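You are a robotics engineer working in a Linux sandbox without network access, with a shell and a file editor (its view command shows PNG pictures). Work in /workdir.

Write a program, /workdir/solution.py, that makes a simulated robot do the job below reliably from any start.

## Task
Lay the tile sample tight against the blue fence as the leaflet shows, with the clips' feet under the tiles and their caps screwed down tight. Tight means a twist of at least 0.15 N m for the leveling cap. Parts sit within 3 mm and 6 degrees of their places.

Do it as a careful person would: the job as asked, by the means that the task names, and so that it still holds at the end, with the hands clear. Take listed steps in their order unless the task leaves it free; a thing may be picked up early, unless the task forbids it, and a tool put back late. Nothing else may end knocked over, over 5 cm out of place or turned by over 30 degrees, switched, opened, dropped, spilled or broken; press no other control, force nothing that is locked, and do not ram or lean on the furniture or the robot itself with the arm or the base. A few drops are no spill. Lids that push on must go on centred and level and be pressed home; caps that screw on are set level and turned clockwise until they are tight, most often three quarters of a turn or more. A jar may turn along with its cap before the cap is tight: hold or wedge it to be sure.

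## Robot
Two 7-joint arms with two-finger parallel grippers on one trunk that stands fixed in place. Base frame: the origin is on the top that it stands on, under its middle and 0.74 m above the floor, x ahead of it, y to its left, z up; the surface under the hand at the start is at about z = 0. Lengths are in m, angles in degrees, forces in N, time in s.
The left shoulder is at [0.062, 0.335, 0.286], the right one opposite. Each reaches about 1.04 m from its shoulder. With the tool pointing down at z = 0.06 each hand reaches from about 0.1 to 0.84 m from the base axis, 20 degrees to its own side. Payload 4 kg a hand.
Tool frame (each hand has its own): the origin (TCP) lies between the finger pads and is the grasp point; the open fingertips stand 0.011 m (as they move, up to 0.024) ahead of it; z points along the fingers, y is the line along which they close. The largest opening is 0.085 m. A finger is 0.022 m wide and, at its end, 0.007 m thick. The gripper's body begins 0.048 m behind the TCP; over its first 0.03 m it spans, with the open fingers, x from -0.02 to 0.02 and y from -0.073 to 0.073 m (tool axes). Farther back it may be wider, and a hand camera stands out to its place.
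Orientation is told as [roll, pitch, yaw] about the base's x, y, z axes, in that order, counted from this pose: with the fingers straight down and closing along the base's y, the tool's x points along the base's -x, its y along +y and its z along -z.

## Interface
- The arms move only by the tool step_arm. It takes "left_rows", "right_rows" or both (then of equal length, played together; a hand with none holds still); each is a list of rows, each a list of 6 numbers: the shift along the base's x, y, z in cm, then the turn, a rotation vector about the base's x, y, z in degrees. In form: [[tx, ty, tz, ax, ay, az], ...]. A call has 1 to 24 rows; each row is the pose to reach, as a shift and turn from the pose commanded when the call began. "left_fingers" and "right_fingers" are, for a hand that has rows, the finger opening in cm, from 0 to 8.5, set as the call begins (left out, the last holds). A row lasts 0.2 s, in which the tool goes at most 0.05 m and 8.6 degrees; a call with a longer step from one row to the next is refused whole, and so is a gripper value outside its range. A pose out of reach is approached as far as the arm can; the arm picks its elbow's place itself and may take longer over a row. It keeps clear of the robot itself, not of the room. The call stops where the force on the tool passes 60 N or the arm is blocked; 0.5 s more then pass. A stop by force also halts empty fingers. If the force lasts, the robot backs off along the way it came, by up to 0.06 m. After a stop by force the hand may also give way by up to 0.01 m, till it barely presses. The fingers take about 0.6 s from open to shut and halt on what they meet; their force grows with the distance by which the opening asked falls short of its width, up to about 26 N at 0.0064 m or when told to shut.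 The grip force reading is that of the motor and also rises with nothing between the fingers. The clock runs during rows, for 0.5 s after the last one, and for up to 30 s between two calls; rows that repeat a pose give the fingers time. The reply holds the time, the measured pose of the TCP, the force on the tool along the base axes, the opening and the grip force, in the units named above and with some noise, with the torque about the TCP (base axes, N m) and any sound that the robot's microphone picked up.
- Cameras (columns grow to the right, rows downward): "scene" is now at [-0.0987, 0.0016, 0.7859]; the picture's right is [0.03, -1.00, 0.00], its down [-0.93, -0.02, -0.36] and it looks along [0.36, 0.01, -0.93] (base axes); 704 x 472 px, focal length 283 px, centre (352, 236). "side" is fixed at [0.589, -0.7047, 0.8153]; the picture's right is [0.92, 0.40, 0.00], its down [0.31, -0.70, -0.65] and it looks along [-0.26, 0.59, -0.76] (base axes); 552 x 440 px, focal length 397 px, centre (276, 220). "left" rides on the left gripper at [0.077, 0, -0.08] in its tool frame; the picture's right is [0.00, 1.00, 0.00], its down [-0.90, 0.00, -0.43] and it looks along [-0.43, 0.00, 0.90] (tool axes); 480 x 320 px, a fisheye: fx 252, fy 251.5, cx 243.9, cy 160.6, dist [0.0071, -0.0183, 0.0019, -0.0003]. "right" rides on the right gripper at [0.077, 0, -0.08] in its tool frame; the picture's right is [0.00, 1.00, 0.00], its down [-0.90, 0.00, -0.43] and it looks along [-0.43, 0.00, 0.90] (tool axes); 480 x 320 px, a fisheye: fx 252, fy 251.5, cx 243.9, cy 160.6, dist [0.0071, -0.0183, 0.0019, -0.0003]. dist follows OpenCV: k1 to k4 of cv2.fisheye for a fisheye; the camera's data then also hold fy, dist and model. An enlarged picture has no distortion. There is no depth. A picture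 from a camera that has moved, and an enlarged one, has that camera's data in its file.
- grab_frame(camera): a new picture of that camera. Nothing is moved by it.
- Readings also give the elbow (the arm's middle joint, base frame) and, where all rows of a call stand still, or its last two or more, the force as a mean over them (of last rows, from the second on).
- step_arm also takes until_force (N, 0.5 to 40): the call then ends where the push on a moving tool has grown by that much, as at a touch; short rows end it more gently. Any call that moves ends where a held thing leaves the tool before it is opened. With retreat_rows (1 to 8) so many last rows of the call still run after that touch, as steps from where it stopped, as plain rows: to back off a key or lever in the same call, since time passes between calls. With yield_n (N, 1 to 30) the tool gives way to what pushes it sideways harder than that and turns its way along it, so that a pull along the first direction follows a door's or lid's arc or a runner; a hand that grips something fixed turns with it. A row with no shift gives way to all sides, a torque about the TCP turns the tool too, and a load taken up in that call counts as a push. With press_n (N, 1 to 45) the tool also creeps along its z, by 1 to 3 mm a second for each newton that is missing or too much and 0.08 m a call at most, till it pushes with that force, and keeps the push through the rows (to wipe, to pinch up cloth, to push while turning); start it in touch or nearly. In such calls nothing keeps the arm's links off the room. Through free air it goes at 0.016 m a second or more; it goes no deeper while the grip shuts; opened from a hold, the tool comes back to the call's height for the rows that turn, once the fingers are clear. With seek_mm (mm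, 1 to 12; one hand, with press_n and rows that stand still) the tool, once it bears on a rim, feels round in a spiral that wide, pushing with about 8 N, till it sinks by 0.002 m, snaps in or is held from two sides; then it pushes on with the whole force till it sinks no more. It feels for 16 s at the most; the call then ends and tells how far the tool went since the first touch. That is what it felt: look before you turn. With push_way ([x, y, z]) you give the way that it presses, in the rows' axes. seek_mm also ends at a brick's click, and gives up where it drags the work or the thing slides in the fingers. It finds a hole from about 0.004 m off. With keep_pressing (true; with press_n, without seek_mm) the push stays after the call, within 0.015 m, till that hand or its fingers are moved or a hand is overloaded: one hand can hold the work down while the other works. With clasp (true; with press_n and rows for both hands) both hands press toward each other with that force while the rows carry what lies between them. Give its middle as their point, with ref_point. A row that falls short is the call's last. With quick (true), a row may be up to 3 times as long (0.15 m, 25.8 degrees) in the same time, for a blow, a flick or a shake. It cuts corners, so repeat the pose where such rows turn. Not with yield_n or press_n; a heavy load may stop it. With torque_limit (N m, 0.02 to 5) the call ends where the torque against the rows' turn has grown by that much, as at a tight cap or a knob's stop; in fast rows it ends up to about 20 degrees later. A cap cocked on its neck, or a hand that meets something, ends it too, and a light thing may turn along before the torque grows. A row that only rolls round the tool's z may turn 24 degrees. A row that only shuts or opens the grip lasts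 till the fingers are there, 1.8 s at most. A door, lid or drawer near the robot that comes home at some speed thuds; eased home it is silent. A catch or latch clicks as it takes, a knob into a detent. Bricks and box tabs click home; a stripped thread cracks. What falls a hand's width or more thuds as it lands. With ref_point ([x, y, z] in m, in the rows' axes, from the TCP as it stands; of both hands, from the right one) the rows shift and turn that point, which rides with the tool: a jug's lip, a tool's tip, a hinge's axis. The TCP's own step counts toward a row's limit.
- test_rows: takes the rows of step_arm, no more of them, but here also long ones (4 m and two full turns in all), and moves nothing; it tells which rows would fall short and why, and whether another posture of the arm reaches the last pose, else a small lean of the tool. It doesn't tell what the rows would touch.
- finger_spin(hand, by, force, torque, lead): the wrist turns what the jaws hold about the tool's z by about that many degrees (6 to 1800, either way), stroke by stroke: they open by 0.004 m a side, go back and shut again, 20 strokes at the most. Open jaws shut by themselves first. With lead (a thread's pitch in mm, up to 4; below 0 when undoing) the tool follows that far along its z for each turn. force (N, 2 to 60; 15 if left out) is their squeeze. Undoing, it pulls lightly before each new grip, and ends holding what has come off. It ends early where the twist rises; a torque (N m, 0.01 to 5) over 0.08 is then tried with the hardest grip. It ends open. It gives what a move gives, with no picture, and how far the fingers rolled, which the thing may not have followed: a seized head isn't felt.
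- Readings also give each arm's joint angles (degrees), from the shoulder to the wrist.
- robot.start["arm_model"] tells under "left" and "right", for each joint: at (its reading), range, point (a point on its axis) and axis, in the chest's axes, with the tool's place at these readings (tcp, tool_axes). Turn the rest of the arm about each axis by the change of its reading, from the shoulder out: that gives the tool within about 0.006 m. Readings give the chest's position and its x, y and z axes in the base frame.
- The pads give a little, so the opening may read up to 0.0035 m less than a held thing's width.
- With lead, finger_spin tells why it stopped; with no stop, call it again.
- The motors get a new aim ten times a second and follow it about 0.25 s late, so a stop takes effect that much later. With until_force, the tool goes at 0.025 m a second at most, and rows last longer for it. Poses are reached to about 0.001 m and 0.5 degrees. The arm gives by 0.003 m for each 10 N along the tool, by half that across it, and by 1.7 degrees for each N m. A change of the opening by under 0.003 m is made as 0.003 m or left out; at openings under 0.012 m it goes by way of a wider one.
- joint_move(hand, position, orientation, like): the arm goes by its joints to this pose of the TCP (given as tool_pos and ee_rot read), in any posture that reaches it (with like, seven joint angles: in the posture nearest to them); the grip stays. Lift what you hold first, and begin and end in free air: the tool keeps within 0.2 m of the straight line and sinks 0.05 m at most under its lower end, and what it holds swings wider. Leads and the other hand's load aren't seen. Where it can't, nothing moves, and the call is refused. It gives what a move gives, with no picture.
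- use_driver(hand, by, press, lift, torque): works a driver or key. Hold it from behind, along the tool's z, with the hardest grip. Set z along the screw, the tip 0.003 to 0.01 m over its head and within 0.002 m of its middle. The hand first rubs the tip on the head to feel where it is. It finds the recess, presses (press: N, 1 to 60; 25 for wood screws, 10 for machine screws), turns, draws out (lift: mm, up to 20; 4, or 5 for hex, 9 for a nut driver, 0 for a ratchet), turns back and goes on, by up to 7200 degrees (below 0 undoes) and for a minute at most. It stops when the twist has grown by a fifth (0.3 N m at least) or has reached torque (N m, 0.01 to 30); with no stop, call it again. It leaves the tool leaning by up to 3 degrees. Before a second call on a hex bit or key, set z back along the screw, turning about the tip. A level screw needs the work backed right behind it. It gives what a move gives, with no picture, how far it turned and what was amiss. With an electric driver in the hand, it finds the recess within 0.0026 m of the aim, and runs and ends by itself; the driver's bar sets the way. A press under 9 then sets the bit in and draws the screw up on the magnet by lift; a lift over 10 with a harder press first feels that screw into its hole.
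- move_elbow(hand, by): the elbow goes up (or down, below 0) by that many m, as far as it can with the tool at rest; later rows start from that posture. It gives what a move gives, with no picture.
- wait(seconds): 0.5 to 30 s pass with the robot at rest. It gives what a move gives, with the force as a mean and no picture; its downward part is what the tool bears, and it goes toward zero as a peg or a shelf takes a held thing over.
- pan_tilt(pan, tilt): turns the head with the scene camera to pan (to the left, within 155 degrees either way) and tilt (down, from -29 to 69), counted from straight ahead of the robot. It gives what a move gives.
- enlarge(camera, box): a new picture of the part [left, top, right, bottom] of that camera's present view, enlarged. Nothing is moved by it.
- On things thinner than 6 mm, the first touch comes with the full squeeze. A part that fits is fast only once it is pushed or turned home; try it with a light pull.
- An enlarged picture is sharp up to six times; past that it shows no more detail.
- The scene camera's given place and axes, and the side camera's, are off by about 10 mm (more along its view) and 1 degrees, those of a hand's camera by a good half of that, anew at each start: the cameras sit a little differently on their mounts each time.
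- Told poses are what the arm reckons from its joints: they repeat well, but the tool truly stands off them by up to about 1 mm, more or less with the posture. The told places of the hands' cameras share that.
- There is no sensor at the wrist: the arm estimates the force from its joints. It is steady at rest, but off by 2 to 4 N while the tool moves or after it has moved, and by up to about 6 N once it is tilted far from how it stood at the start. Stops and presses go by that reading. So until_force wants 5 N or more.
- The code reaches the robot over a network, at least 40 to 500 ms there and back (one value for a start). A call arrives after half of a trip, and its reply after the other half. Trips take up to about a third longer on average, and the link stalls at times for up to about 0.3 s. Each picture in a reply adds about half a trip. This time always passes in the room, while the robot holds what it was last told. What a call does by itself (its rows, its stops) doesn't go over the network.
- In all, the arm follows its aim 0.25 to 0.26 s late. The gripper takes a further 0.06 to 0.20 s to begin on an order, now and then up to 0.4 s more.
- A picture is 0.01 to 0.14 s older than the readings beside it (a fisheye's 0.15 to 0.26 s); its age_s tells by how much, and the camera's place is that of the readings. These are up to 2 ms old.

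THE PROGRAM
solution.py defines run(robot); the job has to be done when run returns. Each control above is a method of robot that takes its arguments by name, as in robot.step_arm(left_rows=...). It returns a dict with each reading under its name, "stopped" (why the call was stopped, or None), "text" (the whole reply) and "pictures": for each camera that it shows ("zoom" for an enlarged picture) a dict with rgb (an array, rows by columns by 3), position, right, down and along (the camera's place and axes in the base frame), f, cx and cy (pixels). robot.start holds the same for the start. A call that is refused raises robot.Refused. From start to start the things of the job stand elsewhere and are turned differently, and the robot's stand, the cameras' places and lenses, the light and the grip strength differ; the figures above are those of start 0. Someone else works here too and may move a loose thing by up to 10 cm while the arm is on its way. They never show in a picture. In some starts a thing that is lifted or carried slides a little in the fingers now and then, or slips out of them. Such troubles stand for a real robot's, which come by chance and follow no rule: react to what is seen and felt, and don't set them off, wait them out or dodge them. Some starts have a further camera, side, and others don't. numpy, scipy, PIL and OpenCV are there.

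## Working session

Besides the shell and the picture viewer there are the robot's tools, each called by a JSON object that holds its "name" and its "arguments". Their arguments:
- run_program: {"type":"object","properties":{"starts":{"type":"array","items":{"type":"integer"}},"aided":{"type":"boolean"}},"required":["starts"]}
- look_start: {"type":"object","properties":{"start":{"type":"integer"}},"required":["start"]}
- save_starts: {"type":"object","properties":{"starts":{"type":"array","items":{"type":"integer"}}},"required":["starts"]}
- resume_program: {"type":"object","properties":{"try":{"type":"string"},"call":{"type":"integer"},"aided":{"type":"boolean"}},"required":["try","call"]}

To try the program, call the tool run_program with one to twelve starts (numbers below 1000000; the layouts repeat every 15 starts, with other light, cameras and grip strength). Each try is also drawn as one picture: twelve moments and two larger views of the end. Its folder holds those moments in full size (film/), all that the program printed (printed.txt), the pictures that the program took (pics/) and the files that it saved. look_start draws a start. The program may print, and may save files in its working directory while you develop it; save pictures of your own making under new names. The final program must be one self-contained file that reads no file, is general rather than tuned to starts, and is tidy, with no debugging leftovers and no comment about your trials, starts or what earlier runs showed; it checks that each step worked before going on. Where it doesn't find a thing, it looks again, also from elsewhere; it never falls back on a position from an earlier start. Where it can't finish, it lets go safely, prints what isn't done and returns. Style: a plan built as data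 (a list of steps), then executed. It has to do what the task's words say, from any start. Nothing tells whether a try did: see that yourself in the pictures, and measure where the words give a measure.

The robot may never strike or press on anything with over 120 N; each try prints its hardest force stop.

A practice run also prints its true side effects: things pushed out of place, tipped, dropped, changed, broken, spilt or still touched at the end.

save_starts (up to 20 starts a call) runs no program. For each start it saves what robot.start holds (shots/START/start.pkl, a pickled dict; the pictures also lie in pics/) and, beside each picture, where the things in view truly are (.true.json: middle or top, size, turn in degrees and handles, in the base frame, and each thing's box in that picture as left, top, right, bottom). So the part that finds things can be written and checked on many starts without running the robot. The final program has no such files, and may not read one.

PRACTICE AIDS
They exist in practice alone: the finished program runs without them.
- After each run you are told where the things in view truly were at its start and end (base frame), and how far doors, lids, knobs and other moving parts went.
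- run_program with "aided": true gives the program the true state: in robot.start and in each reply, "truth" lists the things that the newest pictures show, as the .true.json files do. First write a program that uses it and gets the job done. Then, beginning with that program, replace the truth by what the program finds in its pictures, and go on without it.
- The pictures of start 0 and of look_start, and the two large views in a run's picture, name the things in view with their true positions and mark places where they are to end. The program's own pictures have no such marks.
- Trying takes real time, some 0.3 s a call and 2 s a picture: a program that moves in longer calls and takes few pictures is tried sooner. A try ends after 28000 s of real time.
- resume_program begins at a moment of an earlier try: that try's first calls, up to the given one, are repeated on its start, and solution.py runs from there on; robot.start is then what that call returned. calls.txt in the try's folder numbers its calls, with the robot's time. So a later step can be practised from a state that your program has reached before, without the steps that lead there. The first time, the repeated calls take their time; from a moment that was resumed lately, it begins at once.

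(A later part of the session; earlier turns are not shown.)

```bash
cd /workdir && cat src/60_handling.py
```

```text
# --------------------------------------------------------------------------- taking and carrying

STROKE = 230.0              # one turn of the wrist on a cap
STAND_OFF = 0.006           # fingers that are to push a tile come down this far from it
PUSHING_GAPS = (WIDE_OPEN, 0.020)       # for a tile's long side and for its end
CLIP_RUN = 0.024            # a clip is set down this far out from its place
LYING = 100.0               # how far a clip or cap on its side is tipped
SAFE_LEAN = {CLIP: 14.0, CAP: 25.0}     # let go at this lean, it rights itself
TIME_TO_GRIP = 4.0          # seconds from the last look at a part till the fingers have it
MOST_LEAN = 48.0            # of the tool, as it sets a part down

# Where a toppled part can be pinched: a point, the width there, and whether along the part's axis.
HOLDS = {CLIP: [*(((0, 0, z), CLIP.width, False) for z in (0.024, 0.030, 0.036)),
                *(((x, 0, 0.00115), 0.0023, True) for x in (-0.018, 0.018))],
         CAP: [*(((0, 0, z), CAP.width, False) for z in (0.018, 0.022)),
               ((0, 0, 0.002), 0.0352, False), ((0, 0, 0.014), 0.028, True)]}


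@dataclass(eq=False)
class Grip:
    """A way to hold a part."""
    pose: np.ndarray        # of the tool, in the part's frame
    width: float
    opening: float
    drawback: float


def slant(grip):
    """The angle between the tool's pose on a part and a plain grip from above."""
    return np.degrees(np.arccos(np.clip(-grip[..., 2, 2], -1, 1)))


def leaning_pad(gap, tilt):
    """The tool's pose, leaning about the line of closing, and points on a finger's pad in that pose."""
    pose, tip = turn(y=tilt) @ DOWN, fingertip(gap)
    return pose, apply(pose, filled((-0.011, 0.011), (0, 0), (tip - 0.037, tip), 0.001))


def grip_pose(kind, yaw, tilt, offset=0.0):
    """The tool's pose that brings the pads onto an upright part."""
    pose, pad = leaning_pad(kind.width, tilt)
    z = max(kind.grip_height - pad[:, 2].mean(), kind.collar - pad[:, 2].min())
    touching = pad[pad[:, 2] + z < kind.size[2]]
    return turn(z=yaw) @ shift(offset - touching[:, 0].mean(), 0, z) @ pose


def upright_grips(kind):
    tilts = (0, 12, -12, 24, -24, 34, -34, 44, -44)
    if kind.is_tile:
        ways = itertools.product((90, -90), tilts, (0, 0.015, -0.015, 0.03, -0.03), (0, 0.009))
    else:
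        ways = itertools.product(range(0, 360, 15), tilts, [0], (0, 0.009))
    return [Grip(grip_pose(kind, yaw, tilt, offset), kind.width, kind.opening - narrower,
                 (tilt / 25) ** 2 + abs(tilt) / 40 + 30 * abs(offset) + 50 * narrower
                 + 0.4 * abs(np.sin(np.radians(yaw))) * (kind is CLIP))
            for yaw, tilt, offset, narrower in ways]


GRIPS = {kind: upright_grips(kind) for kind in KINDS}


def rests(kind, grip, gap, spare=0.0):
    """Yields the poses in which a grip lets a part be set on the table: upright, leaning, on its side."""
    about, hand = np.cross(-grip[:3, 2], UP), apply(grip, extremes(gap))
    for angle in [0.0] if kind.is_tile else [0.0, SAFE_LEAN[kind] / 2, SAFE_LEAN[kind], LYING]:
        pose = kind.grounded(turn(*about / max(np.linalg.norm(about), 1e-9) * angle))
        if kind.is_tile or lean(pose @ grip) < MOST_LEAN and apply(pose, hand)[:, 2].min() > spare - 0.001:
            yield pose


def toppled_grips(part):
    """Yields the grips on a clip or cap that lies on its side or its head. Those that can right it are best."""
    kind, axis, on_head = part.kind, part.pose[:3, 2], part.pose[2, 2] < -0.8
    surface, ground = np.vstack([kind.hull, kind.cloud]), apply(part.pose, kind.hull)[:, 2].min()
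    for (point, width, lengthwise), tilt in itertools.product(HOLDS[kind], range(-56, 57, 8)):
        if on_head:
            lines = [] if lengthwise else apply(placed(part.pose, 0), lathe((1.0, 0.0), sides=12))
        else:
            lines = np.outer([1, -1], axis if lengthwise else np.cross(UP, axis))
        hold, (pose, pad) = shift(*apply(part.pose, point)), leaning_pad(width, tilt)
        depths = {min(depth, hold[2, 3] - ground - 0.0015) for depth in (0.010, 0.0055, 0.003)}
        for closing, depth in itertools.product(lines, (d for d in depths if d > 0.002)):
            hold[:3, :3] = Rotation.align_vectors([closing, UP], [[0, 1, 0], UP], [1e6, 1])[0].as_matrix()
            z = -depth - pad[:, 2].min()
            grip = inv(part.pose) @ hold @ shift(-pad[abs(pad[:, 2] + z) < 0.001, 0].mean(), 0, z) @ pose
            points = apply(inv(grip), surface)
            if box_distance(points[abs(points[:, 1]) > width / 2 + 0.0015], hand_boxes(width)).min(initial=1) < 0.002:
                continue
            onward = min(((lean(rest @ grip) / 25) ** 2 + lean(rest) / 6 for rest in rests(kind, grip, width, 0.002)),
                         default=np.inf)
            for room in (0.020, 0.011):
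                yield Grip(grip, width, width + room, (tilt / 25) ** 2 + onward + 0.004 / depth + 0.01 / room)


def grips_on(part):
    if part.stands:
        return GRIPS[part.kind]
    if part.kind.is_tile or part.pose[2, 2] > 0.8:
        return [replace(grip, pose=shift(z=up) @ grip.pose, drawback=grip.drawback + 300 * up)
                for grip in GRIPS[part.kind] for up in (0.0, 0.0025, 0.005)]
    return list(toppled_grips(part))


def pushing_poses(gap):
    """Tool poses that touch a tile's edge with the fingers' sides, each with its drawback.

    Their frame lies under the middle of that edge, with x pointing away from the tile."""
    for yaw, tilt in itertools.product((0, 180), (0, 12, -12, 24, -24, 34, -34)):
        pose, pad = leaning_pad(gap, tilt)
        pose, pad = turn(z=yaw) @ pose, apply(turn(z=yaw), pad)
        z = 0.003 - pad[:, 2].min()
        yield shift(-pad[pad[:, 2] + z <= GREEN.size[2], 0].min(), 0, z) @ pose, (tilt / 20) ** 2 + abs(tilt) / 30


def letting_go(kind):
    """The opening that lets a part go."""
    return kind.width + (0.007 if kind.is_tile else 0.011)


def landings(place):
    """Where a part may be set down on its way to its place, as (pose on the board, drawback) pairs."""
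    if place.kind is CAP:
        return [(flat(place.x, place.y, THREAD_START, yaw), 0.0) for yaw in range(0, 360, 15)]
    shifts = [(CLIP_RUN, 0.0)] if place.kind is CLIP else [(x, 0.004) for x in (0.016, 0.023, 0.030, 0.036)]
    return [(shift(x, y) @ place.pose @ turn(z=yaw), 5 * x) for x, y in shifts for yaw in (0, 180)]


def circling(pose, axis, angle, step=22.0, sink=0.0):
    """The poses that turn the tool round the plumb line through a point. Only a plain roll may be fast."""
    rolls = lean(pose) < 2.0 and np.linalg.norm(pose[:2, 3] - axis[:2]) < 0.002
    n = int(np.ceil(abs(angle) / (step if rolls else min(step, 8.0))))
    return [shift(*axis[:2], -sink * i / n) @ turn(z=angle * i / n) @ shift(*-axis[:2]) @ pose for i in range(1, n + 1)]


def turned(start, pose):
    """How far a pose has turned clockwise from another; it may also have sprung back a little."""
    return (heading(start) - heading(pose) + 10) % 360 - 10


def stroke_strain(side, poses):
    """How far each pose is from having the wrist wound up for a clockwise stroke."""
    return abs(Posture(side, poses).joints[:, 6] + SIDES[side] * STROKE / 2) / 20


@dataclass
class Grasp:
    arm: Arm
    part: Part
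    grip: Grip
    direct: bool            # whether the part can go to its place in this grip

    @property
    def pose(self):
        return self.part.pose @ self.grip.pose

    @property
    def way_out(self):
        return -self.pose[:3, 2] if self.part.stands else UP

    def above(self, height):
        return raised(self.pose, height, self.grip.opening, way=self.way_out)


class Handler(Bench):
    """Takes parts from the table and carries them."""

    def landing_costs(self, arm, place, grips):
        """For each tool pose on the part (rows), the cost of each landing (columns)."""
        poses, drawbacks = zip(*landings(place))
        tools = arm.board @ np.array(poses)[None] @ np.array(grips)[:, None]
        costs = Posture(arm.side, tools).strain + (stroke_strain(arm.side, tools) if place.kind is CAP else 0)
        return costs.reshape(len(grips), -1) + drawbacks

    def landing(self, arm, place, grip):
        """The part's best free landing in this grip, or None."""
        costs = self.landing_costs(arm, place, [grip])[0]
        obstacles, gap = self.obstacles(arm), letting_go(place.kind)
        for i in np.argsort(costs)[:min(8, np.isfinite(costs).sum())]:
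            pose = arm.board @ landings(place)[i][0]
            if place.kind is CAP:
                free = self.can_screw(arm, place, pose @ grip)
            else:
                run = shift(*(arm.board @ place.pose - pose)[:3, 3] * (place.kind is CLIP))
                free = obstacles.can_descend(pose @ grip, gap) and obstacles.room([run @ pose @ grip], gap) >= 0
            if free:
                return pose
        return None

    def can_screw(self, arm, place, pose):
        """Whether the hand can come down on a cap in this pose and make a whole stroke from it."""
        obstacles, gap = self.obstacles(arm, [place, Place(CLIP, place.x, place.y, BED_TOP)]), letting_go(CAP)
        path = circling(pose, apply(arm.board, place.pose[:3, 3]), -STROKE)
        return (Posture(arm.side, path).is_smooth() and obstacles.can_descend(pose, gap)
                and obstacles.room(path, gap) >= 0)

    def choose(self, parts, place=None):
        """The easiest way to take one of these parts, or None. One that brings it to the place comes first."""
        options = []
        for part in parts:
            grips = grips_on(part)
            poses, drawbacks = np.reshape([g.pose for g in grips], (-1, 4, 4)), [g.drawback for g in grips]
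            for arm in self.arms if grips else []:
                costs = self.effort(arm, part.pose @ poses) + drawbacks
                options += [(cost + 3.5, Grasp(arm, part, grip, False)) for cost, grip in zip(costs, grips)]
                if place:
                    costs += self.landing_costs(arm, place, poses).min(1)
                    options += [(cost, Grasp(arm, part, grip, True)) for cost, grip in zip(costs, grips)
                                if slant(grip.pose) < (13 if part.kind is CAP else 25)]
        obstacles = functools.cache(lambda arm, part: self.obstacles(arm, [part]))
        can_land = functools.cache(lambda arm, grip: self.landing(arm, place, grip.pose) is not None)
        for _, grasp in sorted((o for o in options if np.isfinite(o[0])), key=lambda option: option[0]):
            if (obstacles(grasp.arm, grasp.part).can_descend(grasp.pose, grasp.grip.opening, grasp.way_out)
                    and (not grasp.direct or can_land(grasp.arm, grasp.grip))):
                return grasp
        return None

    def shove(self, arm, pose, gap, way, distance, overshoot=0.0, force=22):
        """Comes down beside a tile, pushes it along `way` with the fingers' sides, and backs off."""
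        self.travel(arm, shift(z=0.012) @ pose, gap)
        if arm.lower(arm.pose[2, 3] - pose[2, 3]) > 0.003:
            raise Setback("the fingers came down on a tile")
        arm.bear(way * (distance + overshoot - way @ (arm.pose - pose)[:3, 3]), 0.003, until_force=force)
        arm.bear(way * (min(0.0, distance - way @ (arm.aim - pose)[:3, 3]) - 0.004), 0.005)

    def rakes(self, part):
        """Yields the free ways to push a loose tile to where a hand can take it."""
        kind, options = part.kind, []
        for yaw, distance in itertools.product((0, 90, 180, 270), (0.04, 0.08, 0.12)):
            edge = part.pose @ turn(z=yaw) @ shift(kind.size[yaw // 90 % 2] / 2 + STAND_OFF)
            gap, way = PUSHING_GAPS[yaw // 90 % 2], -edge[:3, 0]
            ends = shift(*way * distance) @ part.pose @ np.array([g.pose for g in GRIPS[kind] if g.drawback < 0.01])
            after = min(Posture(arm.side, ends).strain.min() for arm in self.arms)
            options += [(after + 3 * distance + drawback, arm, edge @ pose, gap, way, distance, ends)
                        for arm in self.arms for pose, drawback in pushing_poses(gap)]
        obstacles = functools.cache(lambda arm: self.obstacles(arm, [part]))
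        for arm, pose, gap, way, distance, ends in self.by_ease(options):
            path = straight(pose, shift(*way * (distance + STAND_OFF)) @ pose, 0.015)
            swept = np.vstack([part.cloud + way * d for d in spread(0.01, distance, 0.01)])
            if (obstacles(arm).tree.query(swept)[0].min() > 0.008 and within(self.outline_of_table(), swept).min() > 0
                    and not on_board(self.board, swept)
                    and obstacles(arm).can_descend(pose, gap) and Posture(arm.side, path).is_smooth()
                    and obstacles(arm).room(path, gap) >= 0
                    and any(obstacles(other).can_descend(end, kind.opening) for other in self.arms for end in ends)):
                yield arm, pose, gap, way, distance

    def rake(self, part):
        """Pushes a tile that no hand can take to where one can. False if there is no way to."""
        for confirmed in (False, True):
            arm, pose, gap, way, distance = next(self.rakes(part), [None] * 5) if part.kind.is_tile else [None] * 5
            if arm is None:
                return confirmed
            if not confirmed:
                self.travel(arm, raised(pose, HOVER + 0.02, gap, way=-pose[:3, 2]), gap)
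                if part not in self.look(arm, part):
                    raise self.lose(part, "is no longer where it was")
        self.shove(arm, pose, gap, way, distance + STAND_OFF)
        part.pose = shift(*way * distance) @ part.pose
        arm.rise()
        return True

    def approach(self, place):
        """Brings a hand over a part for this place, and returns the grasp that its camera confirms."""
        kind, seen, looker = place.kind, [], None
        for _ in range(10):
            if place in self.laid:
                raise Setback(f"the {kind.name} is at its place already")
            parts = [part for part in self.loose if part.kind is kind and part.stands]
            grasp = self.choose(parts, place)
            if grasp is None:
                if not (self.tidy() or any(self.rake(part) for part in parts)):
                    self.search(kind, self.count(kind) + 1)
                continue
            arm, part, hover = grasp.arm, grasp.part, grasp.above(HOVER)
            if (arm is looker and part in seen and apart(arm.pose, hover) < 0.03
                    and np.linalg.norm(turn_vector(hover @ inv(arm.pose))) < 35):
                return grasp
            self.travel(arm, hover, grasp.grip.opening)
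            seen, looker = self.look(arm, part), arm
            if part not in seen:
                self.loose = [other for other in self.loose if other is not part]
                self.take_stock(part.middle)
        raise Setback(f"no {kind.name} stays in sight")

    def take(self, grasp):
        """Looks at a part once more from just above it, grips it and lifts it."""
        arm, part, kind, grip = grasp.arm, grasp.part, grasp.part.kind, grasp.grip
        hover, clear = grasp.above(HOVER), min(HOVER, part.cloud[:, 2].max() + 0.006)
        arm.way_out = grasp.way_out
        arm.follow(straight(arm.pose, hover) + straight(hover, grasp.above(clear), 0.02), grip.opening)
        arm.wait_till(part.time - TIME_TO_GRIP)
        view = arm.close_view(part).without(p for p in self.parts(arm.board) if p.kind is kind and p is not part)
        part.advance(view.time)
        doubt = 0.004 if part.drift is None else 0.008
        result = fit([view], kind, part.pose, doubt=doubt)
        if result.agreement < 0.45 or apart(result.pose, part.pose) > 1.25 * doubt:
            raise self.lose(part, "is no longer where it was")
        part.pose = placed(part.pose, result.pose[:3, 3]) if kind is CAP and lean(part.pose) < 30 else result.pose
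        part.advance(view.time + TIME_TO_GRIP)
        if apart(arm.pose, grasp.above(clear)) > 0.001:
            arm.settle(grasp.above(clear))
        if arm.lower(arm.pose[2, 3] - grasp.pose[2, 3]) > 0.003:
            raise self.lose(part, "has something beside it that the fingers met")
        arm.wait_till(part.time - 0.5)
        part.advance(arm.time + 0.5)
        arm.fingers(0)
        hold = inv(part.pose) @ arm.pose
        if abs(arm.gap - grip.width) > min(0.003, grip.width / 2):
            raise self.lose(part, "isn't between the fingers as it should be")
        closing = hold[:3, 1]       # along this line the fingers have centred it
        arm.load = Load(kind, shift(*closing * (closing @ (grip.pose - hold)[:3, 3])) @ hold, arm.gap)
        self.loose.remove(part)
        arm.rise()

    def fetch(self, place):
        """Takes a part in a grip that can bring it to this place. Returns the arm and the landing."""
        for _ in range(3):
            grasp = self.approach(place)
            self.take(grasp)
            landing = self.landing(grasp.arm, place, grasp.arm.load.grip) if grasp.direct else None
            if landing is not None:
                return grasp.arm, landing
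            self.put_aside(grasp.arm)
        raise Setback(f"no grip brings the {place.kind.name} to its place")

    def carry(self, arm, pose, aside=0.0):
        """Carries the load to above a pose and measures how it lies in the hand. Returns the picture."""
        load = arm.load
        hover = raised(pose @ load.grip, CRUISE, arm.gap, load)
        self.travel(arm, shift(*-aside * hover[:3, 0] * [1, 1, 0]) @ hover)
        held = arm.held()
        view = arm.close_view(held)
        if load.kind is CAP:
            self.hide_laid(view, arm, [CAP])
        x, y, z = view.carrier[:3, :3].T
        spins = load.kind is CLIP       # it turns easily about its stem

        def fitted(slide, pitch):
            freedoms = [np.r_[slide * x, 0, 0, 0], np.r_[0.0007 * y, 0, 0, 0], np.r_[slide * z / 2, 0, 0, 0],
                        np.r_[0, 0, 0, pitch * y], np.r_[0, 0, 0, 16.0 * spins * held.pose[:3, 2]]]
            return fit([view], load.kind, held.pose, np.array(freedoms), doubt=0.003 + max(slide, 0.003 * spins))

        firm, slid = fitted(0.0006, 0.3), fitted(0.006, 8.0)
        result = slid if slid.agreement > firm.agreement + 0.15 else firm
        if result.agreement < 0.6:
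            raise Askew(f"the {load.kind.name} lies askew in the hand")
        load.grip = inv(result.pose) @ view.carrier
        if load.kind is CAP and slant(load.grip) < 2.5:
            load.grip = turn(*-tipping(load.grip @ DOWN)) @ load.grip
        return view

    def set_down(self, arm, pose, clearance):
        """Lowers the load to a pose from `clearance` above it. Returns how much higher it came to rest."""
        goal = pose @ arm.load.grip
        arm.settle(shift(z=clearance) @ goal)
        beyond = 0.004 if arm.load.kind.is_tile else 0.001      # a tile's height in the hand shows less well
        return arm.lower(arm.pose[2, 3] - goal[2, 3] + beyond) - beyond

    def free_spots(self, arm, rest):
        """Yields poses on the table for the load, resting in this way, in which it is easy to take again."""
        kind, grip, place = arm.load.kind, arm.load.grip, self.next_place(arm.load.kind)
        if lean(rest) < 45:
            plain = [g for g in GRIPS[kind] if g.drawback < 0.01][::12 if kind is CAP else 1]
            takers = [(other, g.pose, g.opening) for other in self.arms for g in plain
                      if self.landing(other, place, g.pose) is not None]
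        else:
            best = sorted(toppled_grips(Part(kind, rest)), key=lambda g: g.drawback)[:12]
            takers = [(other, rest @ g.pose, g.opening) for other in self.arms for g in best]
        points = [p for p in filled((0.08, 0.60), (-0.52, 0.52), (0, 0), 0.04)
                  if within(self.outline_of_table(), p) > 0.07 + kind.size[1] / 2 and not on_board(self.board, p, 0.03)]
        spots = np.array([flat(*p, yaw) for p in points for yaw in range(0, 360, 30)])
        onward = [Posture(other.side, spots @ pose).strain + 0.3 * (other is not arm) for other, pose, _ in takers]
        costs = self.effort(arm, spots @ rest @ grip) + np.min(onward, axis=0, initial=9.0)
        obstacles = {other: self.obstacles(other) for other in self.arms}
        runs = spread(0, 0.12 * (kind is CLIP and lean(rest) > 45), 0.03)       # on its side it may creep on
        for spot in spots[np.argsort(costs)[:np.isfinite(costs).sum()]]:
            cloud = np.vstack([apply(spot @ rest @ shift(z=run), kind.cloud) for run in runs])
            cloud[:, 2] = np.maximum(cloud[:, 2], 0)
            if (obstacles[arm].tree.query(cloud)[0].min() > 0.025 and not on_board(self.board, cloud, 0.015)
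                    and within(self.outline_of_table(), cloud).min() > 0.03
                    and obstacles[arm].can_descend(shift(z=0.002) @ spot @ rest @ grip, arm.gap + 0.018)
                    and (not takers or any(obstacles[other].can_descend(spot @ pose, opening + 0.01)
                                           for other, pose, opening in takers))):
                yield spot @ rest

    def put_aside(self, arm):
        """Sets the load down on a free spot of the table, upright if the grip allows it."""
        load, sure = arm.load, True
        for _ in range(3):
            spot = next((spot for rest in rests(load.kind, load.grip, arm.gap)
                         for spot in self.free_spots(arm, rest)), None)
            if spot is None:
                raise Trouble(f"there is no free spot for the {load.kind.name}")
            before = load.grip
            try:
                self.carry(arm, spot)
            except Askew:
                sure = False
            if np.linalg.norm(turn_vector(load.grip @ inv(before))) < 4:
                break
        sure &= abs(self.set_down(arm, spot, 0.025)) < 0.004
        arm.release(min(0.085, arm.gap + 0.018))
        if sure and spot[2, 2] > 0.9999:
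            self.loose.append(Part(load.kind, spot))
            return arm.rise()
        self.missing.append(Part(load.kind, spot))
        arm.rise()
        self.find_missing()

    def meet(self, part):
        """A way to take a stray part, or None. One that is on the move is met where it will be."""
        now = max(arm.time for arm in self.arms)
        for delay in (0,) if part.drift is None else (22, 34, 46, 58):
            part.advance(now + delay)
            grasp = self.choose([part])
            if grasp or part.drift is None:
                return grasp
        part.advance(now)
        raise self.lose(part, "is on the move where no hand can take it")

    def tidy(self):
        """Takes the parts that lie toppled or on something, and stands them on the table. True if it took any."""
        for turns in range(8):
            strays = sorted((p for p in self.loose if not p.stands), key=lambda p: (p.drift is None, -p.middle[2]))
            grasp = next(filter(None, map(self.meet, strays)), None)
            if grasp is None:
                return turns > 0
            self.travel(grasp.arm, grasp.above(HOVER), grasp.grip.opening)
            self.take(grasp)
            self.put_aside(grasp.arm)
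        raise Setback("a part doesn't come to stand")
```

```bash
cd /workdir && cat src/70_job.py src/80_run.py; cat build.sh; cat dev/show.py
```

```text
# -------------------------------------------------------------------------------------- the job

GENTLE, FIRM = 0.0025, 0.013        # how far a push aims past the place of a loose and of a clamped tile
SEATED = 0.001                      # a tile counts as tight against the fence within this
JOINT_PLAY = 0.0003                 # and within this much more for each joint between
TOLERANCE = 0.0025
OVER_STEM = BED_TOP + CLIP.size[2] + 0.004 - THREAD_START       # a cap this far above its thread clears the stem
NEARLY_DOWN = TILE_TOP + 0.002      # caps are run down to here before any is tightened
SNUG, TIGHT, SURELY_TIGHT = 0.10, 0.15, 0.25        # N m, as the arm feels them

# The shifts across its channel and the turns with which a clip is tried, with a new look at it before each round.
CHANNEL_SEARCH = [[(0, 0), (0.0008, 0), (-0.0008, 0)],
                  [(0, 0), (0.0006, 0), (-0.0006, 0), (0.0014, 0), (-0.0014, 0)],
                  [(0, 0), *itertools.product((0, 0.001, -0.001), (2, -2)), (0.002, 0), (-0.002, 0)]]


class Job(Handler):
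    """The steps of the job. Each of them may be tried again after a setback."""

    def __init__(self, robot):
        super().__init__(robot)
        self.done = []          # the steps that are done and still hold

    def survey(self):
        for pan in (0, 25, -25):
            with contextlib.suppress(Setback):
                self.overview(pan)
                break
        else:
            raise Trouble("the board is not to be found")
        for arm in self.arms:
            if arm.board is None:
                self.calibrate(arm)
        self.note_parts(self.overview(pan), apply(self.board, BOARD_MIDDLE), 0.7)

    # Tiles

    def tiles(self):
        return [place for place in self.laid if place.kind.is_tile]

    def misfit(self, place):
        """How far a laid part's farthest corner is out from its place, along x and along y."""
        return offsets(place, self.laid[place]).max(0)

    def lay_tile(self, place):
        if place not in self.laid:
            arm, landing = self.fetch(place)
            self.carry(arm, landing)
            if not self.obstacles(arm).can_descend(landing @ arm.load.grip, arm.gap):
                raise Askew(f"the {place.kind.name} has slid too far in the hand")
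            if self.set_down(arm, landing, 0.014) > 0.004:
                raise Setback(f"the {place.kind.name} came to rest on something")
            arm.release(letting_go(place.kind))
            self.laid[place] = inv(arm.board) @ landing
            arm.rise()
        else:
            self.inspect_tiles([place])
        self.seat([place])

    def push(self, place, axis, overshoot):
        """Pushes a laid tile toward the back fence (axis 0) or the side fence (axis 1)."""
        now, gap = self.laid[place], PUSHING_GAPS[axis]
        edge = now[:3, 3].copy()
        edge[axis] = apply(now, corners(place.kind.bounds))[:, axis].max() + STAND_OFF
        distance = edge[axis] - place.pose[axis, 3] - place.kind.size[axis] / 2
        options = [(drawback, arm, arm.board @ flat(*edge, 90 * axis) @ pose)
                   for arm in self.arms for pose, drawback in pushing_poses(gap)]
        obstacles = functools.cache(lambda arm: self.obstacles(arm, [place]))
        for arm, pose in self.by_ease(options):
            way = -arm.board[:3, axis]
            if all(obstacles(arm).can_descend(shift(*way * d) @ pose, gap) for d in (0, distance)):
                self.shove(arm, pose, gap, way, distance, overshoot, force=22 if overshoot < FIRM else 38)
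                self.laid[place] = placed(turn(z=heading(now) - wrap(heading(now), 180)),
                                          np.where(np.arange(3) == axis, place.pose[:3, 3], now[:3, 3]))
                return
        raise Setback(f"no hand can push the {place.kind.name}")

    def inspect_tiles(self, places):
        middle = np.mean([self.laid[place][:3, 3] for place in places], axis=0)
        height = 0.10 if len(places) == 1 else 0.15
        for attempt in range(3):
            arm = self.view_point(apply(self.board, middle), height + 0.03 * attempt,
                                  yaws=heading(self.board) + np.array([0, 180]))
            view = arm.picture()
            self.hide_laid(view, arm, [CLIP, CAP])
            places = [p for p in places if not self.measure(p, view, arm) or self.misfit(p).min() < -TOLERANCE]
            if not places:
                return
        raise self.lose(places[0], "doesn't show where it was laid")

    def seat(self, places, play=JOINT_PLAY):
        """Pushes tiles into the fence's corner till they lie tight. Their poses must be up to date."""
        for attempt in range(4):
            limit = SEATED + 0.0003 * attempt
            last_row = [tile for tile in self.tiles() if tile.x == max(t.x for t in self.tiles())]
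            out = [place for place in places if self.misfit(place)[0] > limit + play * ROWS.index(place.x)]
            pushes = [(tile, 0) for tile in last_row if tile in out or any(p not in last_row for p in out)]
            for row in sorted({place.x for place in places if self.misfit(place)[1] > limit}):
                pushes.append((max((tile for tile in self.tiles() if tile.x == row), key=lambda t: t.y), 1))
            if not pushes:
                return
            clamped = any(place.kind is CAP for place in self.laid)
            for tile, axis in pushes:
                self.push(tile, axis, FIRM + 0.003 * attempt if clamped else GENTLE)
            self.inspect_tiles(places)
        if any(self.misfit(place).max() > TOLERANCE for place in places):
            raise Setback("the tiles don't come to lie tight against the fence")

    def true_up(self, play=JOINT_PLAY):
        self.inspect_tiles(self.tiles())
        self.seat(self.tiles(), play)

    # Clips

    def set_clip(self, place):
        if any(tile.x > place.x and abs(tile.y - place.y) < tile.kind.size[1] / 2 for tile in self.tiles()):
            return      # tiles on both sides hold it in its place
        if place not in self.laid:
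            self.slide_clip(self.stand_clip(place), place)
        for _ in range(3):
            arm, grip = self.inspect_clip(place)
            if self.misfit(place)[0] < 0.002:
                return
            arm.settle(shift(z=0.032) @ arm.board @ self.laid[place] @ grip)
            if arm.lower(0.032) > 0.004:
                raise Setback("the fingers came down on the clip")
            self.slide_clip(arm, place)
        raise Setback("the clip's foot doesn't go under the tile")

    def stand_clip(self, place):
        """Stands a clip in its channel, short of the tile. Returns the arm, whose open fingers are round it."""
        arm, landing = self.fetch(place)
        for tries in CHANNEL_SEARCH:
            self.carry(arm, landing)
            for offset, yaw in tries:
                pose = shift(*arm.board[:3, 1] * offset) @ landing @ turn(z=yaw)
                if self.set_down(arm, pose, 0.007 if offset or yaw else 0.016) < 0.4 * (RIB_TOP - BED_TOP):
                    arm.bear([0, 0, 0.0005])
                    arm.release(letting_go(CLIP))       # so that it stands flat
                    self.laid[place] = shift(CLIP_RUN) @ place.pose
                    return arm
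                arm.bear([0, 0, 0.004], 0.004)
            arm.rise()
        raise Setback("the clip's foot doesn't drop into its channel")

    def slide_clip(self, arm, place):
        arm.fingers(0)
        arm.bear(arm.board[:3, 0] * (0.0004 - self.misfit(place)[0]), 0.003, until_force=15)
        self.laid[place] = place.pose
        arm.fingers(letting_go(CLIP))
        arm.rise()

    def inspect_clip(self, place):
        """Measures how a clip stands in its channel, from where a hand could grip it. Returns arm and grip."""
        options = [(grip.drawback, arm, arm.board @ self.laid[place] @ grip.pose, grip.pose)
                   for arm in self.arms for grip in GRIPS[CLIP] if abs(grip.pose[1, 1]) > 0.99]
        obstacles, gap = functools.cache(lambda arm: self.obstacles(arm, [place])), letting_go(CLIP)
        for arm, pose, grip in self.by_ease(options):
            if obstacles(arm).can_descend(pose, gap):
                self.travel(arm, raised(pose, CRUISE, gap), gap)
                view = arm.close_view(Part(CLIP, arm.board @ self.laid[place]))
                if not self.measure(place, view, arm, HALF_CLIP, np.diag([0.005, 0.005, 0, 0, 0, 2])):
                    raise self.lose(place, "doesn't stand where it was put")
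                return arm, grip
        raise Setback("no hand can get at the clip")

    # Caps

    def put_on_cap(self, place):
        if place not in self.laid:
            self.start_cap(place)
        arm, grip = self.reach_cap(place)
        stops = 0       # the torque reading wanders, so a stop has to repeat
        for _ in range(10):
            arm.fingers(0)
            stops = stops + 1 if self.screw(arm, place, STROKE, 22.0, torque_limit=0.35) else 0
            arm.fingers(letting_go(CAP))
            if stops > 1 or self.laid[place][2, 3] < NEARLY_DOWN:
                break
            self.wind_back(arm, place, grip)
        arm.rise()
        if self.inspect_cap(arm, place) > NEARLY_DOWN + TOLERANCE:
            raise Setback("the cap doesn't go down its stem")

    def start_cap(self, place):
        """Sets a cap level on its stem and gives it a first turn."""
        clip = Place(CLIP, place.x, place.y, BED_TOP)
        arm, landing = self.fetch(place)
        for doubt in (0.001, 0.002):
            view = self.carry(arm, landing, aside=0.03)
            if not self.measure(clip, view, arm, STEM, ON_A_LEVEL[:2] / 5):
                raise Setback("the clip's stem doesn't show")
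            landing = placed(landing, [*apply(arm.board, self.laid[clip][:3, 3])[:2], THREAD_START])
            arm.glide(raised(landing @ arm.load.grip, CRUISE, arm.gap, arm.load))
            if any(self.set_down(arm, shift(*offset) @ landing, OVER_STEM) < 0.005
                   for offset in [np.zeros(3), *lathe((doubt, 0.0), sides=5)]):
                break
            arm.rise()
        else:
            raise Setback("the cap doesn't go over the stem")
        self.laid[place], arm.load = inv(arm.board) @ landing, None
        self.screw(arm, place, STROKE, 22.0)
        arm.fingers(letting_go(CAP))
        arm.rise()

    def inspect_cap(self, arm, place):
        """Measures a cap on its stem with the hand that is over it. Returns the height of its underside."""
        view = arm.close_view(Part(CAP, arm.board @ self.laid[place]))
        if not self.measure(place, view, arm, CAP, ANY_WAY[:3] / 2):
            raise self.lose(place, "doesn't show on its stem")
        return self.laid[place][2, 3]

    def reach_cap(self, place):
        """Brings open fingers round a cap on its stem, wound up for a stroke. Returns the arm and its grip."""
        options = []
        for arm in self.arms:
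            poses = [arm.board @ self.laid[place] @ grip_pose(CAP, yaw, 0) for yaw in range(0, 360, 10)]
            options += [(strain, arm, pose) for pose, strain in zip(poses, stroke_strain(arm.side, poses))]
        arm, pose = next((o for o in self.by_ease(options) if self.can_screw(o[0], place, o[1])), (None, None))
        if arm is None:
            raise Trouble("no hand can turn the cap")
        grip = inv(arm.board @ self.laid[place]) @ pose
        self.travel(arm, raised(pose, CRUISE, letting_go(CAP)), letting_go(CAP))
        self.inspect_cap(arm, place)
        clearance = CAP.size[2] - CAP.collar + 0.005
        arm.settle(shift(z=clearance) @ arm.board @ self.laid[place] @ grip)
        if arm.lower(clearance) > 0.004:
            raise Setback("the fingers came down on the cap")
        return arm, grip

    def screw(self, arm, place, angle, step, **limit):
        """Turns a gripped cap clockwise, following its thread. True if the limit ends the turn."""
        axis, before = apply(arm.board, self.laid[place][:3, 3]), arm.pose
        sink = (PITCH + 0.001) * angle / 360
        stopped = arm.play(circling(arm.aim, axis, -angle, step, sink), arm.aim, **limit)
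        if before[2, 3] - arm.pose[2, 3] > 0.0003:      # the thread has taken
            height = max(TILE_TOP, self.laid[place][2, 3] - PITCH * turned(before, arm.pose) / 360)
            self.laid[place] = placed(self.laid[place], [*self.laid[place][:2, 3], height])
        return stopped

    def wind_back(self, arm, place, grip):
        """Turns the open hand back round a cap, to where a stroke begins."""
        home = arm.board @ self.laid[place] @ grip
        path = circling(home, apply(arm.board, self.laid[place][:3, 3]), -turned(home, arm.pose))
        arm.follow(path[::-1] + [home])

    def tighten(self, place):
        """Turns a cap till the twist that goes as the fingers open shows it to be tight."""
        self.true_up()
        arm, grip = self.reach_cap(place)
        twists = [0.0] * 3
        for _ in range(70):
            rest = STROKE - turned(arm.board @ self.laid[place] @ grip, arm.pose)
            if rest < 30:
                self.wind_back(arm, place, grip)
                rest = STROKE
            arm.fingers(0)
            if twists[-1] < SNUG and twists[-2] < TIGHT:
                self.screw(arm, place, min(60.0, rest), 2.5, torque_limit=TIGHT)
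            # A stop by torque lets the hand spring back, so the last turn is always a plain one.
            self.screw(arm, place, 2.0 if twists[-1] > SURELY_TIGHT else 3.0, 1.5)
            held = arm.twist
            arm.fingers(letting_go(CAP))
            twists.append(held - arm.twist)
            # Weak fingers slip round the cap before they reach the full margin.
            slipping = sum(twist > SNUG for twist in twists) > 18
            if min(twists[-3:]) > TIGHT and (np.mean(twists[-3:]) > SURELY_TIGHT or slipping):
                break
        else:
            raise Setback("the cap doesn't get tight")
        arm.rise()
        if self.inspect_cap(arm, place) > TILE_TOP + TOLERANCE:
            raise Setback("the cap is stuck short of the tiles")

    def finish(self):
        """Closes the joints, which open a little as the clips turn with their caps."""
        self.true_up(play=0.0)
        for arm in self.arms:
            self.park(arm)

    # Setbacks

    def recover(self):
        """Leaves both hands empty and off the work, and puts right what has fallen."""
        self.let_go()
        if any(on_board(self.board, part.cloud, 0.1) for part in self.missing):
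            safe = [None, *(place for place in self.laid if place.kind is CAP)]
            self.done = [step for step in self.done if step.place in safe]
        self.find_missing()
        self.tidy()

    def let_go(self):
        for arm in self.arms:
            if arm.dropped:
                self.missing.append(arm.dropped)
                arm.dropped = None
            arm.aim = arm.pose
            if arm.load:
                arm.rise()
                self.put_aside(arm)
            elif not arm.parked:
                arm.fingers(min(0.085, arm.gap + 0.01))
                arm.rise()


# ------------------------------------------------------------------------------------- the plan

@dataclass(eq=False)
class Step:
    text: str
    action: object
    place: Place = None


def each(places, text, action):
    return [Step(text.format(n), action, place) for n, place in enumerate(places, 1)]


PLAN = [
    Step("look over the table", Job.survey),
    *each(FIRST_ROW, "lay green tile {} of the first row", Job.lay_tile),
    *each(FIRST_CLIPS, "slide clip {} under the first row", Job.set_clip),
    *each(MIDDLE_ROW, "lay the cream tile", Job.lay_tile),
    *each(LAST_CLIPS, "slide clip {} under the cream tile", Job.set_clip),
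    *each(LAST_ROW, "lay green tile {} of the last row", Job.lay_tile),
    *each(CAPS, "put on cap {} and run it down", Job.put_on_cap),
    *each(CAPS, "screw cap {} tight", Job.tighten),
    Step("check the sample and clear the hands", Job.finish),
]
MOST_SETBACKS = 8       # in one step


def steps_left(job):
    return [step for step in PLAN if step not in job.done]


def carry_out(job, step):
    step.action(job, *[step.place] * (step.place is not None))
    job.done.append(step)


def work(job):
    """Does the steps in their order. After a setback it puts things right, which may undo earlier steps."""
    setbacks, upset = collections.Counter(), False
    while steps_left(job):
        step = steps_left(job)[0]
        try:
            if upset:
                job.recover()
                upset = False
            else:
                carry_out(job, step)
        except (Setback, job.robot.Refused) as setback:
            print(f'Setback in "{step.text}": {setback}.')
            setbacks[step] += 1
            upset = True
            if setbacks[step] > MOST_SETBACKS:
                raise Trouble("it went wrong too often") from setback


def give_up(job, reason):
    """Says what isn't done, and leaves the hands empty and out of the way."""
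    print(f"Giving up: {reason}.")
    print("Not done: " + "; ".join(step.text for step in steps_left(job)) + ".")
        job.let_go()
    for arm in job.arms:
            if arm.load:
                arm.lower(arm.held().cloud[:, 2].min())
                arm.release(min(0.085, arm.gap + 0.01))
            job.park(arm)


def run(robot):
    job = Job(robot)
    try:
        work(job)
    except Exception as reason:
        give_up(job, reason)
    else:
        print("The sample is laid and its caps are tight.")
#!/bin/bash
# build.sh final | [INJECT="{'cap':2}"] build.sh [resume_run|- call|- [stop_step]]
cd /workdir
cat src/*.py > solution.py
if [ "$1" != final ]; then
  cat dev/wrap.py >> solution.py
  if [ -n "$1" ] && [ "$1" != - ]; then sed -i "s/^RESUME = None/RESUME = ('$1', $2)/" solution.py; grep "^===== .* call $2 " runs/$1/trace.txt; fi
  if [ -n "$3" ]; then sed -i "s/^STOP_AT = None/STOP_AT = $3/" solution.py; fi
  if [ -n "$INJECT" ]; then sed -i "s/^INJECT = None/INJECT = $INJECT/" solution.py; fi
fi
python3 -c "import ast;ast.parse(open('solution.py').read())"
from lib import *
def load(run):
    from runname import runname; run=runname(run)
    V,F=pickle.load(open(run+'/log.pkl','rb')); out={}
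    for e in V:
        v=View.__new__(View); v.__dict__.update(e['view']); v.rgb=cv2.imdecode(e['png'],1).astype(np.float32); v.clear=cv2.imdecode(e['clear'],0).astype(np.float32); v.maps={}
        v.where=e['where']; v.truth=e['truth']; v.fits=[f for f in F if f[0]==e['call']]; out[e['call']]=v
    return out
KS=(*KINDS, STEM, HALF_CLIP)
def render(v,k=1,init=True):
    im=big(v,k); m=cv2.resize(v.clear,None,fx=k,fy=k)<.5; im[m]=(im[m]*.6+[40,0,0]).astype(np.uint8)
    for f in v.fits:
        if init: draw(im,v,KS[f[1]],f[2],(255,255,0),k)
        draw(im,v,KS[f[1]],f[3],k=k)
    return im
if __name__=='__main__':
    V=load(sys.argv[1])
    if len(sys.argv)<3:
        print([(c,v.where.split('>')[-3:-1]) for c,v in V.items()]); sys.exit()
    sel=eval(sys.argv[2]) if sys.argv[2][0] in '[r(' else [c for c,v in V.items() if sys.argv[2] in v.where]
    mont([lab(render(V[c]),c) for c in sel if c in V],'/workdir/v/a.png',int(sys.argv[3]) if len(sys.argv)>3 else 3,int(sys.argv[4]) if len(sys.argv)>4 else None)
```

{"name": "save_starts", "arguments": {"starts": [200,201,202,203,204,205,206,207,208,209,210,211,212,213,214,215,216,217,218,219]}}

```text
shots/200: start.pkl, pics/000_scene.true.json, pics/000_right.true.json, pics/000_left.true.json, pics/000_side.true.json
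shots/201: start.pkl, pics/000_scene.true.json, pics/000_right.true.json, pics/000_left.true.json, pics/000_side.true.json
shots/202: start.pkl, pics/000_scene.true.json, pics/000_right.true.json, pics/000_left.true.json, pics/000_side.true.json
shots/203: start.pkl, pics/000_scene.true.json, pics/000_right.true.json, pics/000_left.true.json, pics/000_side.true.json
shots/204: start.pkl, pics/000_scene.true.json, pics/000_right.true.json, pics/000_left.true.json, pics/000_side.true.json
shots/205: start.pkl, pics/000_scene.true.json, pics/000_right.true.json, pics/000_left.true.json, pics/000_side.true.json
shots/206: start.pkl, pics/000_scene.true.json, pics/000_right.true.json, pics/000_left.true.json, pics/000_side.true.json
shots/207: start.pkl, pics/000_scene.true.json, pics/000_right.true.json, pics/000_left.true.json, pics/000_side.true.json
shots/208: start.pkl, pics/000_scene.true.json, pics/000_right.true.json, pics/000_left.true.json, pics/000_side.true.json
shots/209: start.pkl, pics/000_scene.true.json, pics/000_right.true.json, pics/000_left.true.json, pics/000_side.true.json
shots/210: start.pkl, pics/000_scene.true.json, pics/000_right.true.json, pics/000_left.true.json, pics/000_side.true.json
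shots/211: start.pkl, pics/000_scene.true.json, pics/000_right.true.json, pics/000_left.true.json, pics/000_side.true.json
shots/212: start.pkl, pics/000_scene.true.json, pics/000_right.true.json, pics/000_left.true.json, pics/000_side.true.json
shots/213: start.pkl, pics/000_scene.true.json, pics/000_right.true.json, pics/000_left.true.json, pics/000_side.true.json
shots/214: start.pkl, pics/000_scene.true.json, pics/000_right.true.json, pics/000_left.true.json, pics/000_side.true.json
shots/215: start.pkl, pics/000_scene.true.json, pics/000_right.true.json, pics/000_left.true.json, pics/000_side.true.json
shots/216: start.pkl, pics/000_scene.true.json, pics/000_right.true.json, pics/000_left.true.json, pics/000_side.true.json
shots/217: start.pkl, pics/000_scene.true.json, pics/000_right.true.json, pics/000_left.true.json, pics/000_side.true.json
shots/218: start.pkl, pics/000_scene.true.json, pics/000_right.true.json, pics/000_left.true.json, pics/000_side.true.json
shots/219: start.pkl, pics/000_scene.true.json, pics/000_right.true.json, pics/000_left.true.json, pics/000_side.true.json
```

{"name": "save_starts", "arguments": {"starts": [220,221,222,223,224,225,226,227,228,229,230,231,232,233,234,235,236,237,238,239]}}

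```text
shots/220: start.pkl, pics/000_scene.true.json, pics/000_right.true.json, pics/000_left.true.json, pics/000_side.true.json
shots/221: start.pkl, pics/000_scene.true.json, pics/000_right.true.json, pics/000_left.true.json, pics/000_side.true.json
shots/222: start.pkl, pics/000_scene.true.json, pics/000_right.true.json, pics/000_left.true.json, pics/000_side.true.json
shots/223: start.pkl, pics/000_scene.true.json, pics/000_right.true.json, pics/000_left.true.json, pics/000_side.true.json
shots/224: start.pkl, pics/000_scene.true.json, pics/000_right.true.json, pics/000_left.true.json, pics/000_side.true.json
shots/225: start.pkl, pics/000_scene.true.json, pics/000_right.true.json, pics/000_left.true.json, pics/000_side.true.json
shots/226: start.pkl, pics/000_scene.true.json, pics/000_right.true.json, pics/000_left.true.json, pics/000_side.true.json
shots/227: start.pkl, pics/000_scene.true.json, pics/000_right.true.json, pics/000_left.true.json, pics/000_side.true.json
shots/228: start.pkl, pics/000_scene.true.json, pics/000_right.true.json, pics/000_left.true.json, pics/000_side.true.json
shots/229: start.pkl, pics/000_scene.true.json, pics/000_right.true.json, pics/000_left.true.json, pics/000_side.true.json
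shots/230: start.pkl, pics/000_scene.true.json, pics/000_right.true.json, pics/000_left.true.json, pics/000_side.true.json
shots/231: start.pkl, pics/000_scene.true.json, pics/000_right.true.json, pics/000_left.true.json, pics/000_side.true.json
shots/232: start.pkl, pics/000_scene.true.json, pics/000_right.true.json, pics/000_left.true.json, pics/000_side.true.json
shots/233: start.pkl, pics/000_scene.true.json, pics/000_right.true.json, pics/000_left.true.json, pics/000_side.true.json
shots/234: start.pkl, pics/000_scene.true.json, pics/000_right.true.json, pics/000_left.true.json, pics/000_side.true.json
shots/235: start.pkl, pics/000_scene.true.json, pics/000_right.true.json, pics/000_left.true.json, pics/000_side.true.json
shots/236: start.pkl, pics/000_scene.true.json, pics/000_right.true.json, pics/000_left.true.json, pics/000_side.true.json
shots/237: start.pkl, pics/000_scene.true.json, pics/000_right.true.json, pics/000_left.true.json, pics/000_side.true.json
shots/238: start.pkl, pics/000_scene.true.json, pics/000_right.true.json, pics/000_left.true.json, pics/000_side.true.json
shots/239: start.pkl, pics/000_scene.true.json, pics/000_right.true.json, pics/000_left.true.json, pics/000_side.true.json
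```

{"name": "save_starts", "arguments": {"starts": [240,241,242,243,244,245,246,247,248,249,250,251,252,253,254,255,256,257,258,49]}}

```text
shots/240: start.pkl, pics/000_scene.true.json, pics/000_right.true.json, pics/000_left.true.json, pics/000_side.true.json
shots/241: start.pkl, pics/000_scene.true.json, pics/000_right.true.json, pics/000_left.true.json, pics/000_side.true.json
shots/242: start.pkl, pics/000_scene.true.json, pics/000_right.true.json, pics/000_left.true.json, pics/000_side.true.json
shots/243: start.pkl, pics/000_scene.true.json, pics/000_right.true.json, pics/000_left.true.json, pics/000_side.true.json
shots/244: start.pkl, pics/000_scene.true.json, pics/000_right.true.json, pics/000_left.true.json, pics/000_side.true.json
shots/245: start.pkl, pics/000_scene.true.json, pics/000_right.true.json, pics/000_left.true.json, pics/000_side.true.json
shots/246: start.pkl, pics/000_scene.true.json, pics/000_right.true.json, pics/000_left.true.json, pics/000_side.true.json
shots/247: start.pkl, pics/000_scene.true.json, pics/000_right.true.json, pics/000_left.true.json, pics/000_side.true.json
shots/248: start.pkl, pics/000_scene.true.json, pics/000_right.true.json, pics/000_left.true.json, pics/000_side.true.json
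shots/249: start.pkl, pics/000_scene.true.json, pics/000_right.true.json, pics/000_left.true.json, pics/000_side.true.json
shots/250: start.pkl, pics/000_scene.true.json, pics/000_right.true.json, pics/000_left.true.json, pics/000_side.true.json
shots/251: start.pkl, pics/000_scene.true.json, pics/000_right.true.json, pics/000_left.true.json, pics/000_side.true.json
shots/252: start.pkl, pics/000_scene.true.json, pics/000_right.true.json, pics/000_left.true.json, pics/000_side.true.json
shots/253: start.pkl, pics/000_scene.true.json, pics/000_right.true.json, pics/000_left.true.json, pics/000_side.true.json
shots/254: start.pkl, pics/000_scene.true.json, pics/000_right.true.json, pics/000_left.true.json, pics/000_side.true.json
shots/255: start.pkl, pics/000_scene.true.json, pics/000_right.true.json, pics/000_left.true.json, pics/000_side.true.json
shots/256: start.pkl, pics/000_scene.true.json, pics/000_right.true.json, pics/000_left.true.json, pics/000_side.true.json
shots/257: start.pkl, pics/000_scene.true.json, pics/000_right.true.json, pics/000_left.true.json, pics/000_side.true.json
shots/258: start.pkl, pics/000_scene.true.json, pics/000_right.true.json, pics/000_left.true.json, pics/000_side.true.json
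shots/49: start.pkl, pics/000_scene.true.json, pics/000_right.true.json, pics/000_left.true.json, pics/000_side.true.json
```

```bash
cd /workdir && ls shots | tr '\n' ' '; ls shots/200 shots/200/pics; cat dev/lib.py; ls dev; df -h . | tail -1
```

```text
0 1 10 11 12 13 14 2 200 201 202 203 204 205 206 207 208 209 210 211 212 213 214 215 216 217 218 219 220 221 222 223 224 225 226 227 228 229 230 231 232 233 234 235 236 237 238 239 240 241 242 243 244 245 246 247 248 249 250 251 252 253 254 255 256 257 258 3 4 49 5 6 7 8 9 shots/200:
pics
start.pkl

shots/200/pics:
000_left.json
000_left.png
000_left.true.json
000_right.json
000_right.png
000_right.true.json
000_scene.json
000_scene.png
000_scene.true.json
000_side.json
000_side.png
000_side.true.json
import sys,glob,pickle,json,numpy as np,cv2
sys.path.insert(0,'/workdir/dev')
from mont import mont,lab
from truth import truth
src=''.join(open(f).read() for f in sorted(glob.glob('/workdir/src/[0-8]*.py')))
import os,tempfile; _d=tempfile.mkdtemp(); open(_d+'/sol.py','w').write(src); sys.path.insert(0,_d)
from sol import *
def tool(r,h):
    T=shift(*r[h+'_tool_pos']); T[:3,:3]=Rotation.from_euler('xyz',r[h+'_ee_rot'],degrees=True).as_matrix(); return T@DOWN
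def draw(im,view,kind,pose,col=(255,0,255),k=1):
    p,_=outline(view,kind.pieces,pose,.004 if kind.is_tile else .002)
    for q in (view.project(apply(pose,p))+.5)*k-.5: cv2.circle(im,(int(np.clip(q[0],-99,9999)*8),int(np.clip(q[1],-99,9999)*8)),6,col,-1,cv2.LINE_AA,3)
def big(view,k=1): return cv2.resize(view.rgb.astype(np.uint8)[:,:,::-1].copy(),None,fx=k,fy=k,interpolation=cv2.INTER_CUBIC)
def mk(e,m=None):
    h=e['cam']; T=tool(e['r'],h); g=e['r'][h+'_finger_gap']; v=View(e['pic'],T)
    if m: v.correct(m[0]); v.table_colour=m[2]
    v.hide([apply(T,corners(b)) for b in hand_boxes(g)[:BOXES_IN_SIGHT]])
    return v
M0.pkl
ba.py
base.py
bias.py
boards.pkl
boards.py
cam.py
capz.py
e.py
edges.py
exp1.py
exp2.py
exp3.py
exp4.py
exp5.py
fake.py
fake2.py
fix0_left.pkl
fix0_right.pkl
kin.py
lib.py
lying.py
mont.py
ortho.py
regress.py
replay.py
runname.py
show.py
spin.py
sub.py
synth.py
t.py
t1.py
tr.py
truth.py
wrap.py
/dev/vda        252G  6.9G   75G   9% /
```

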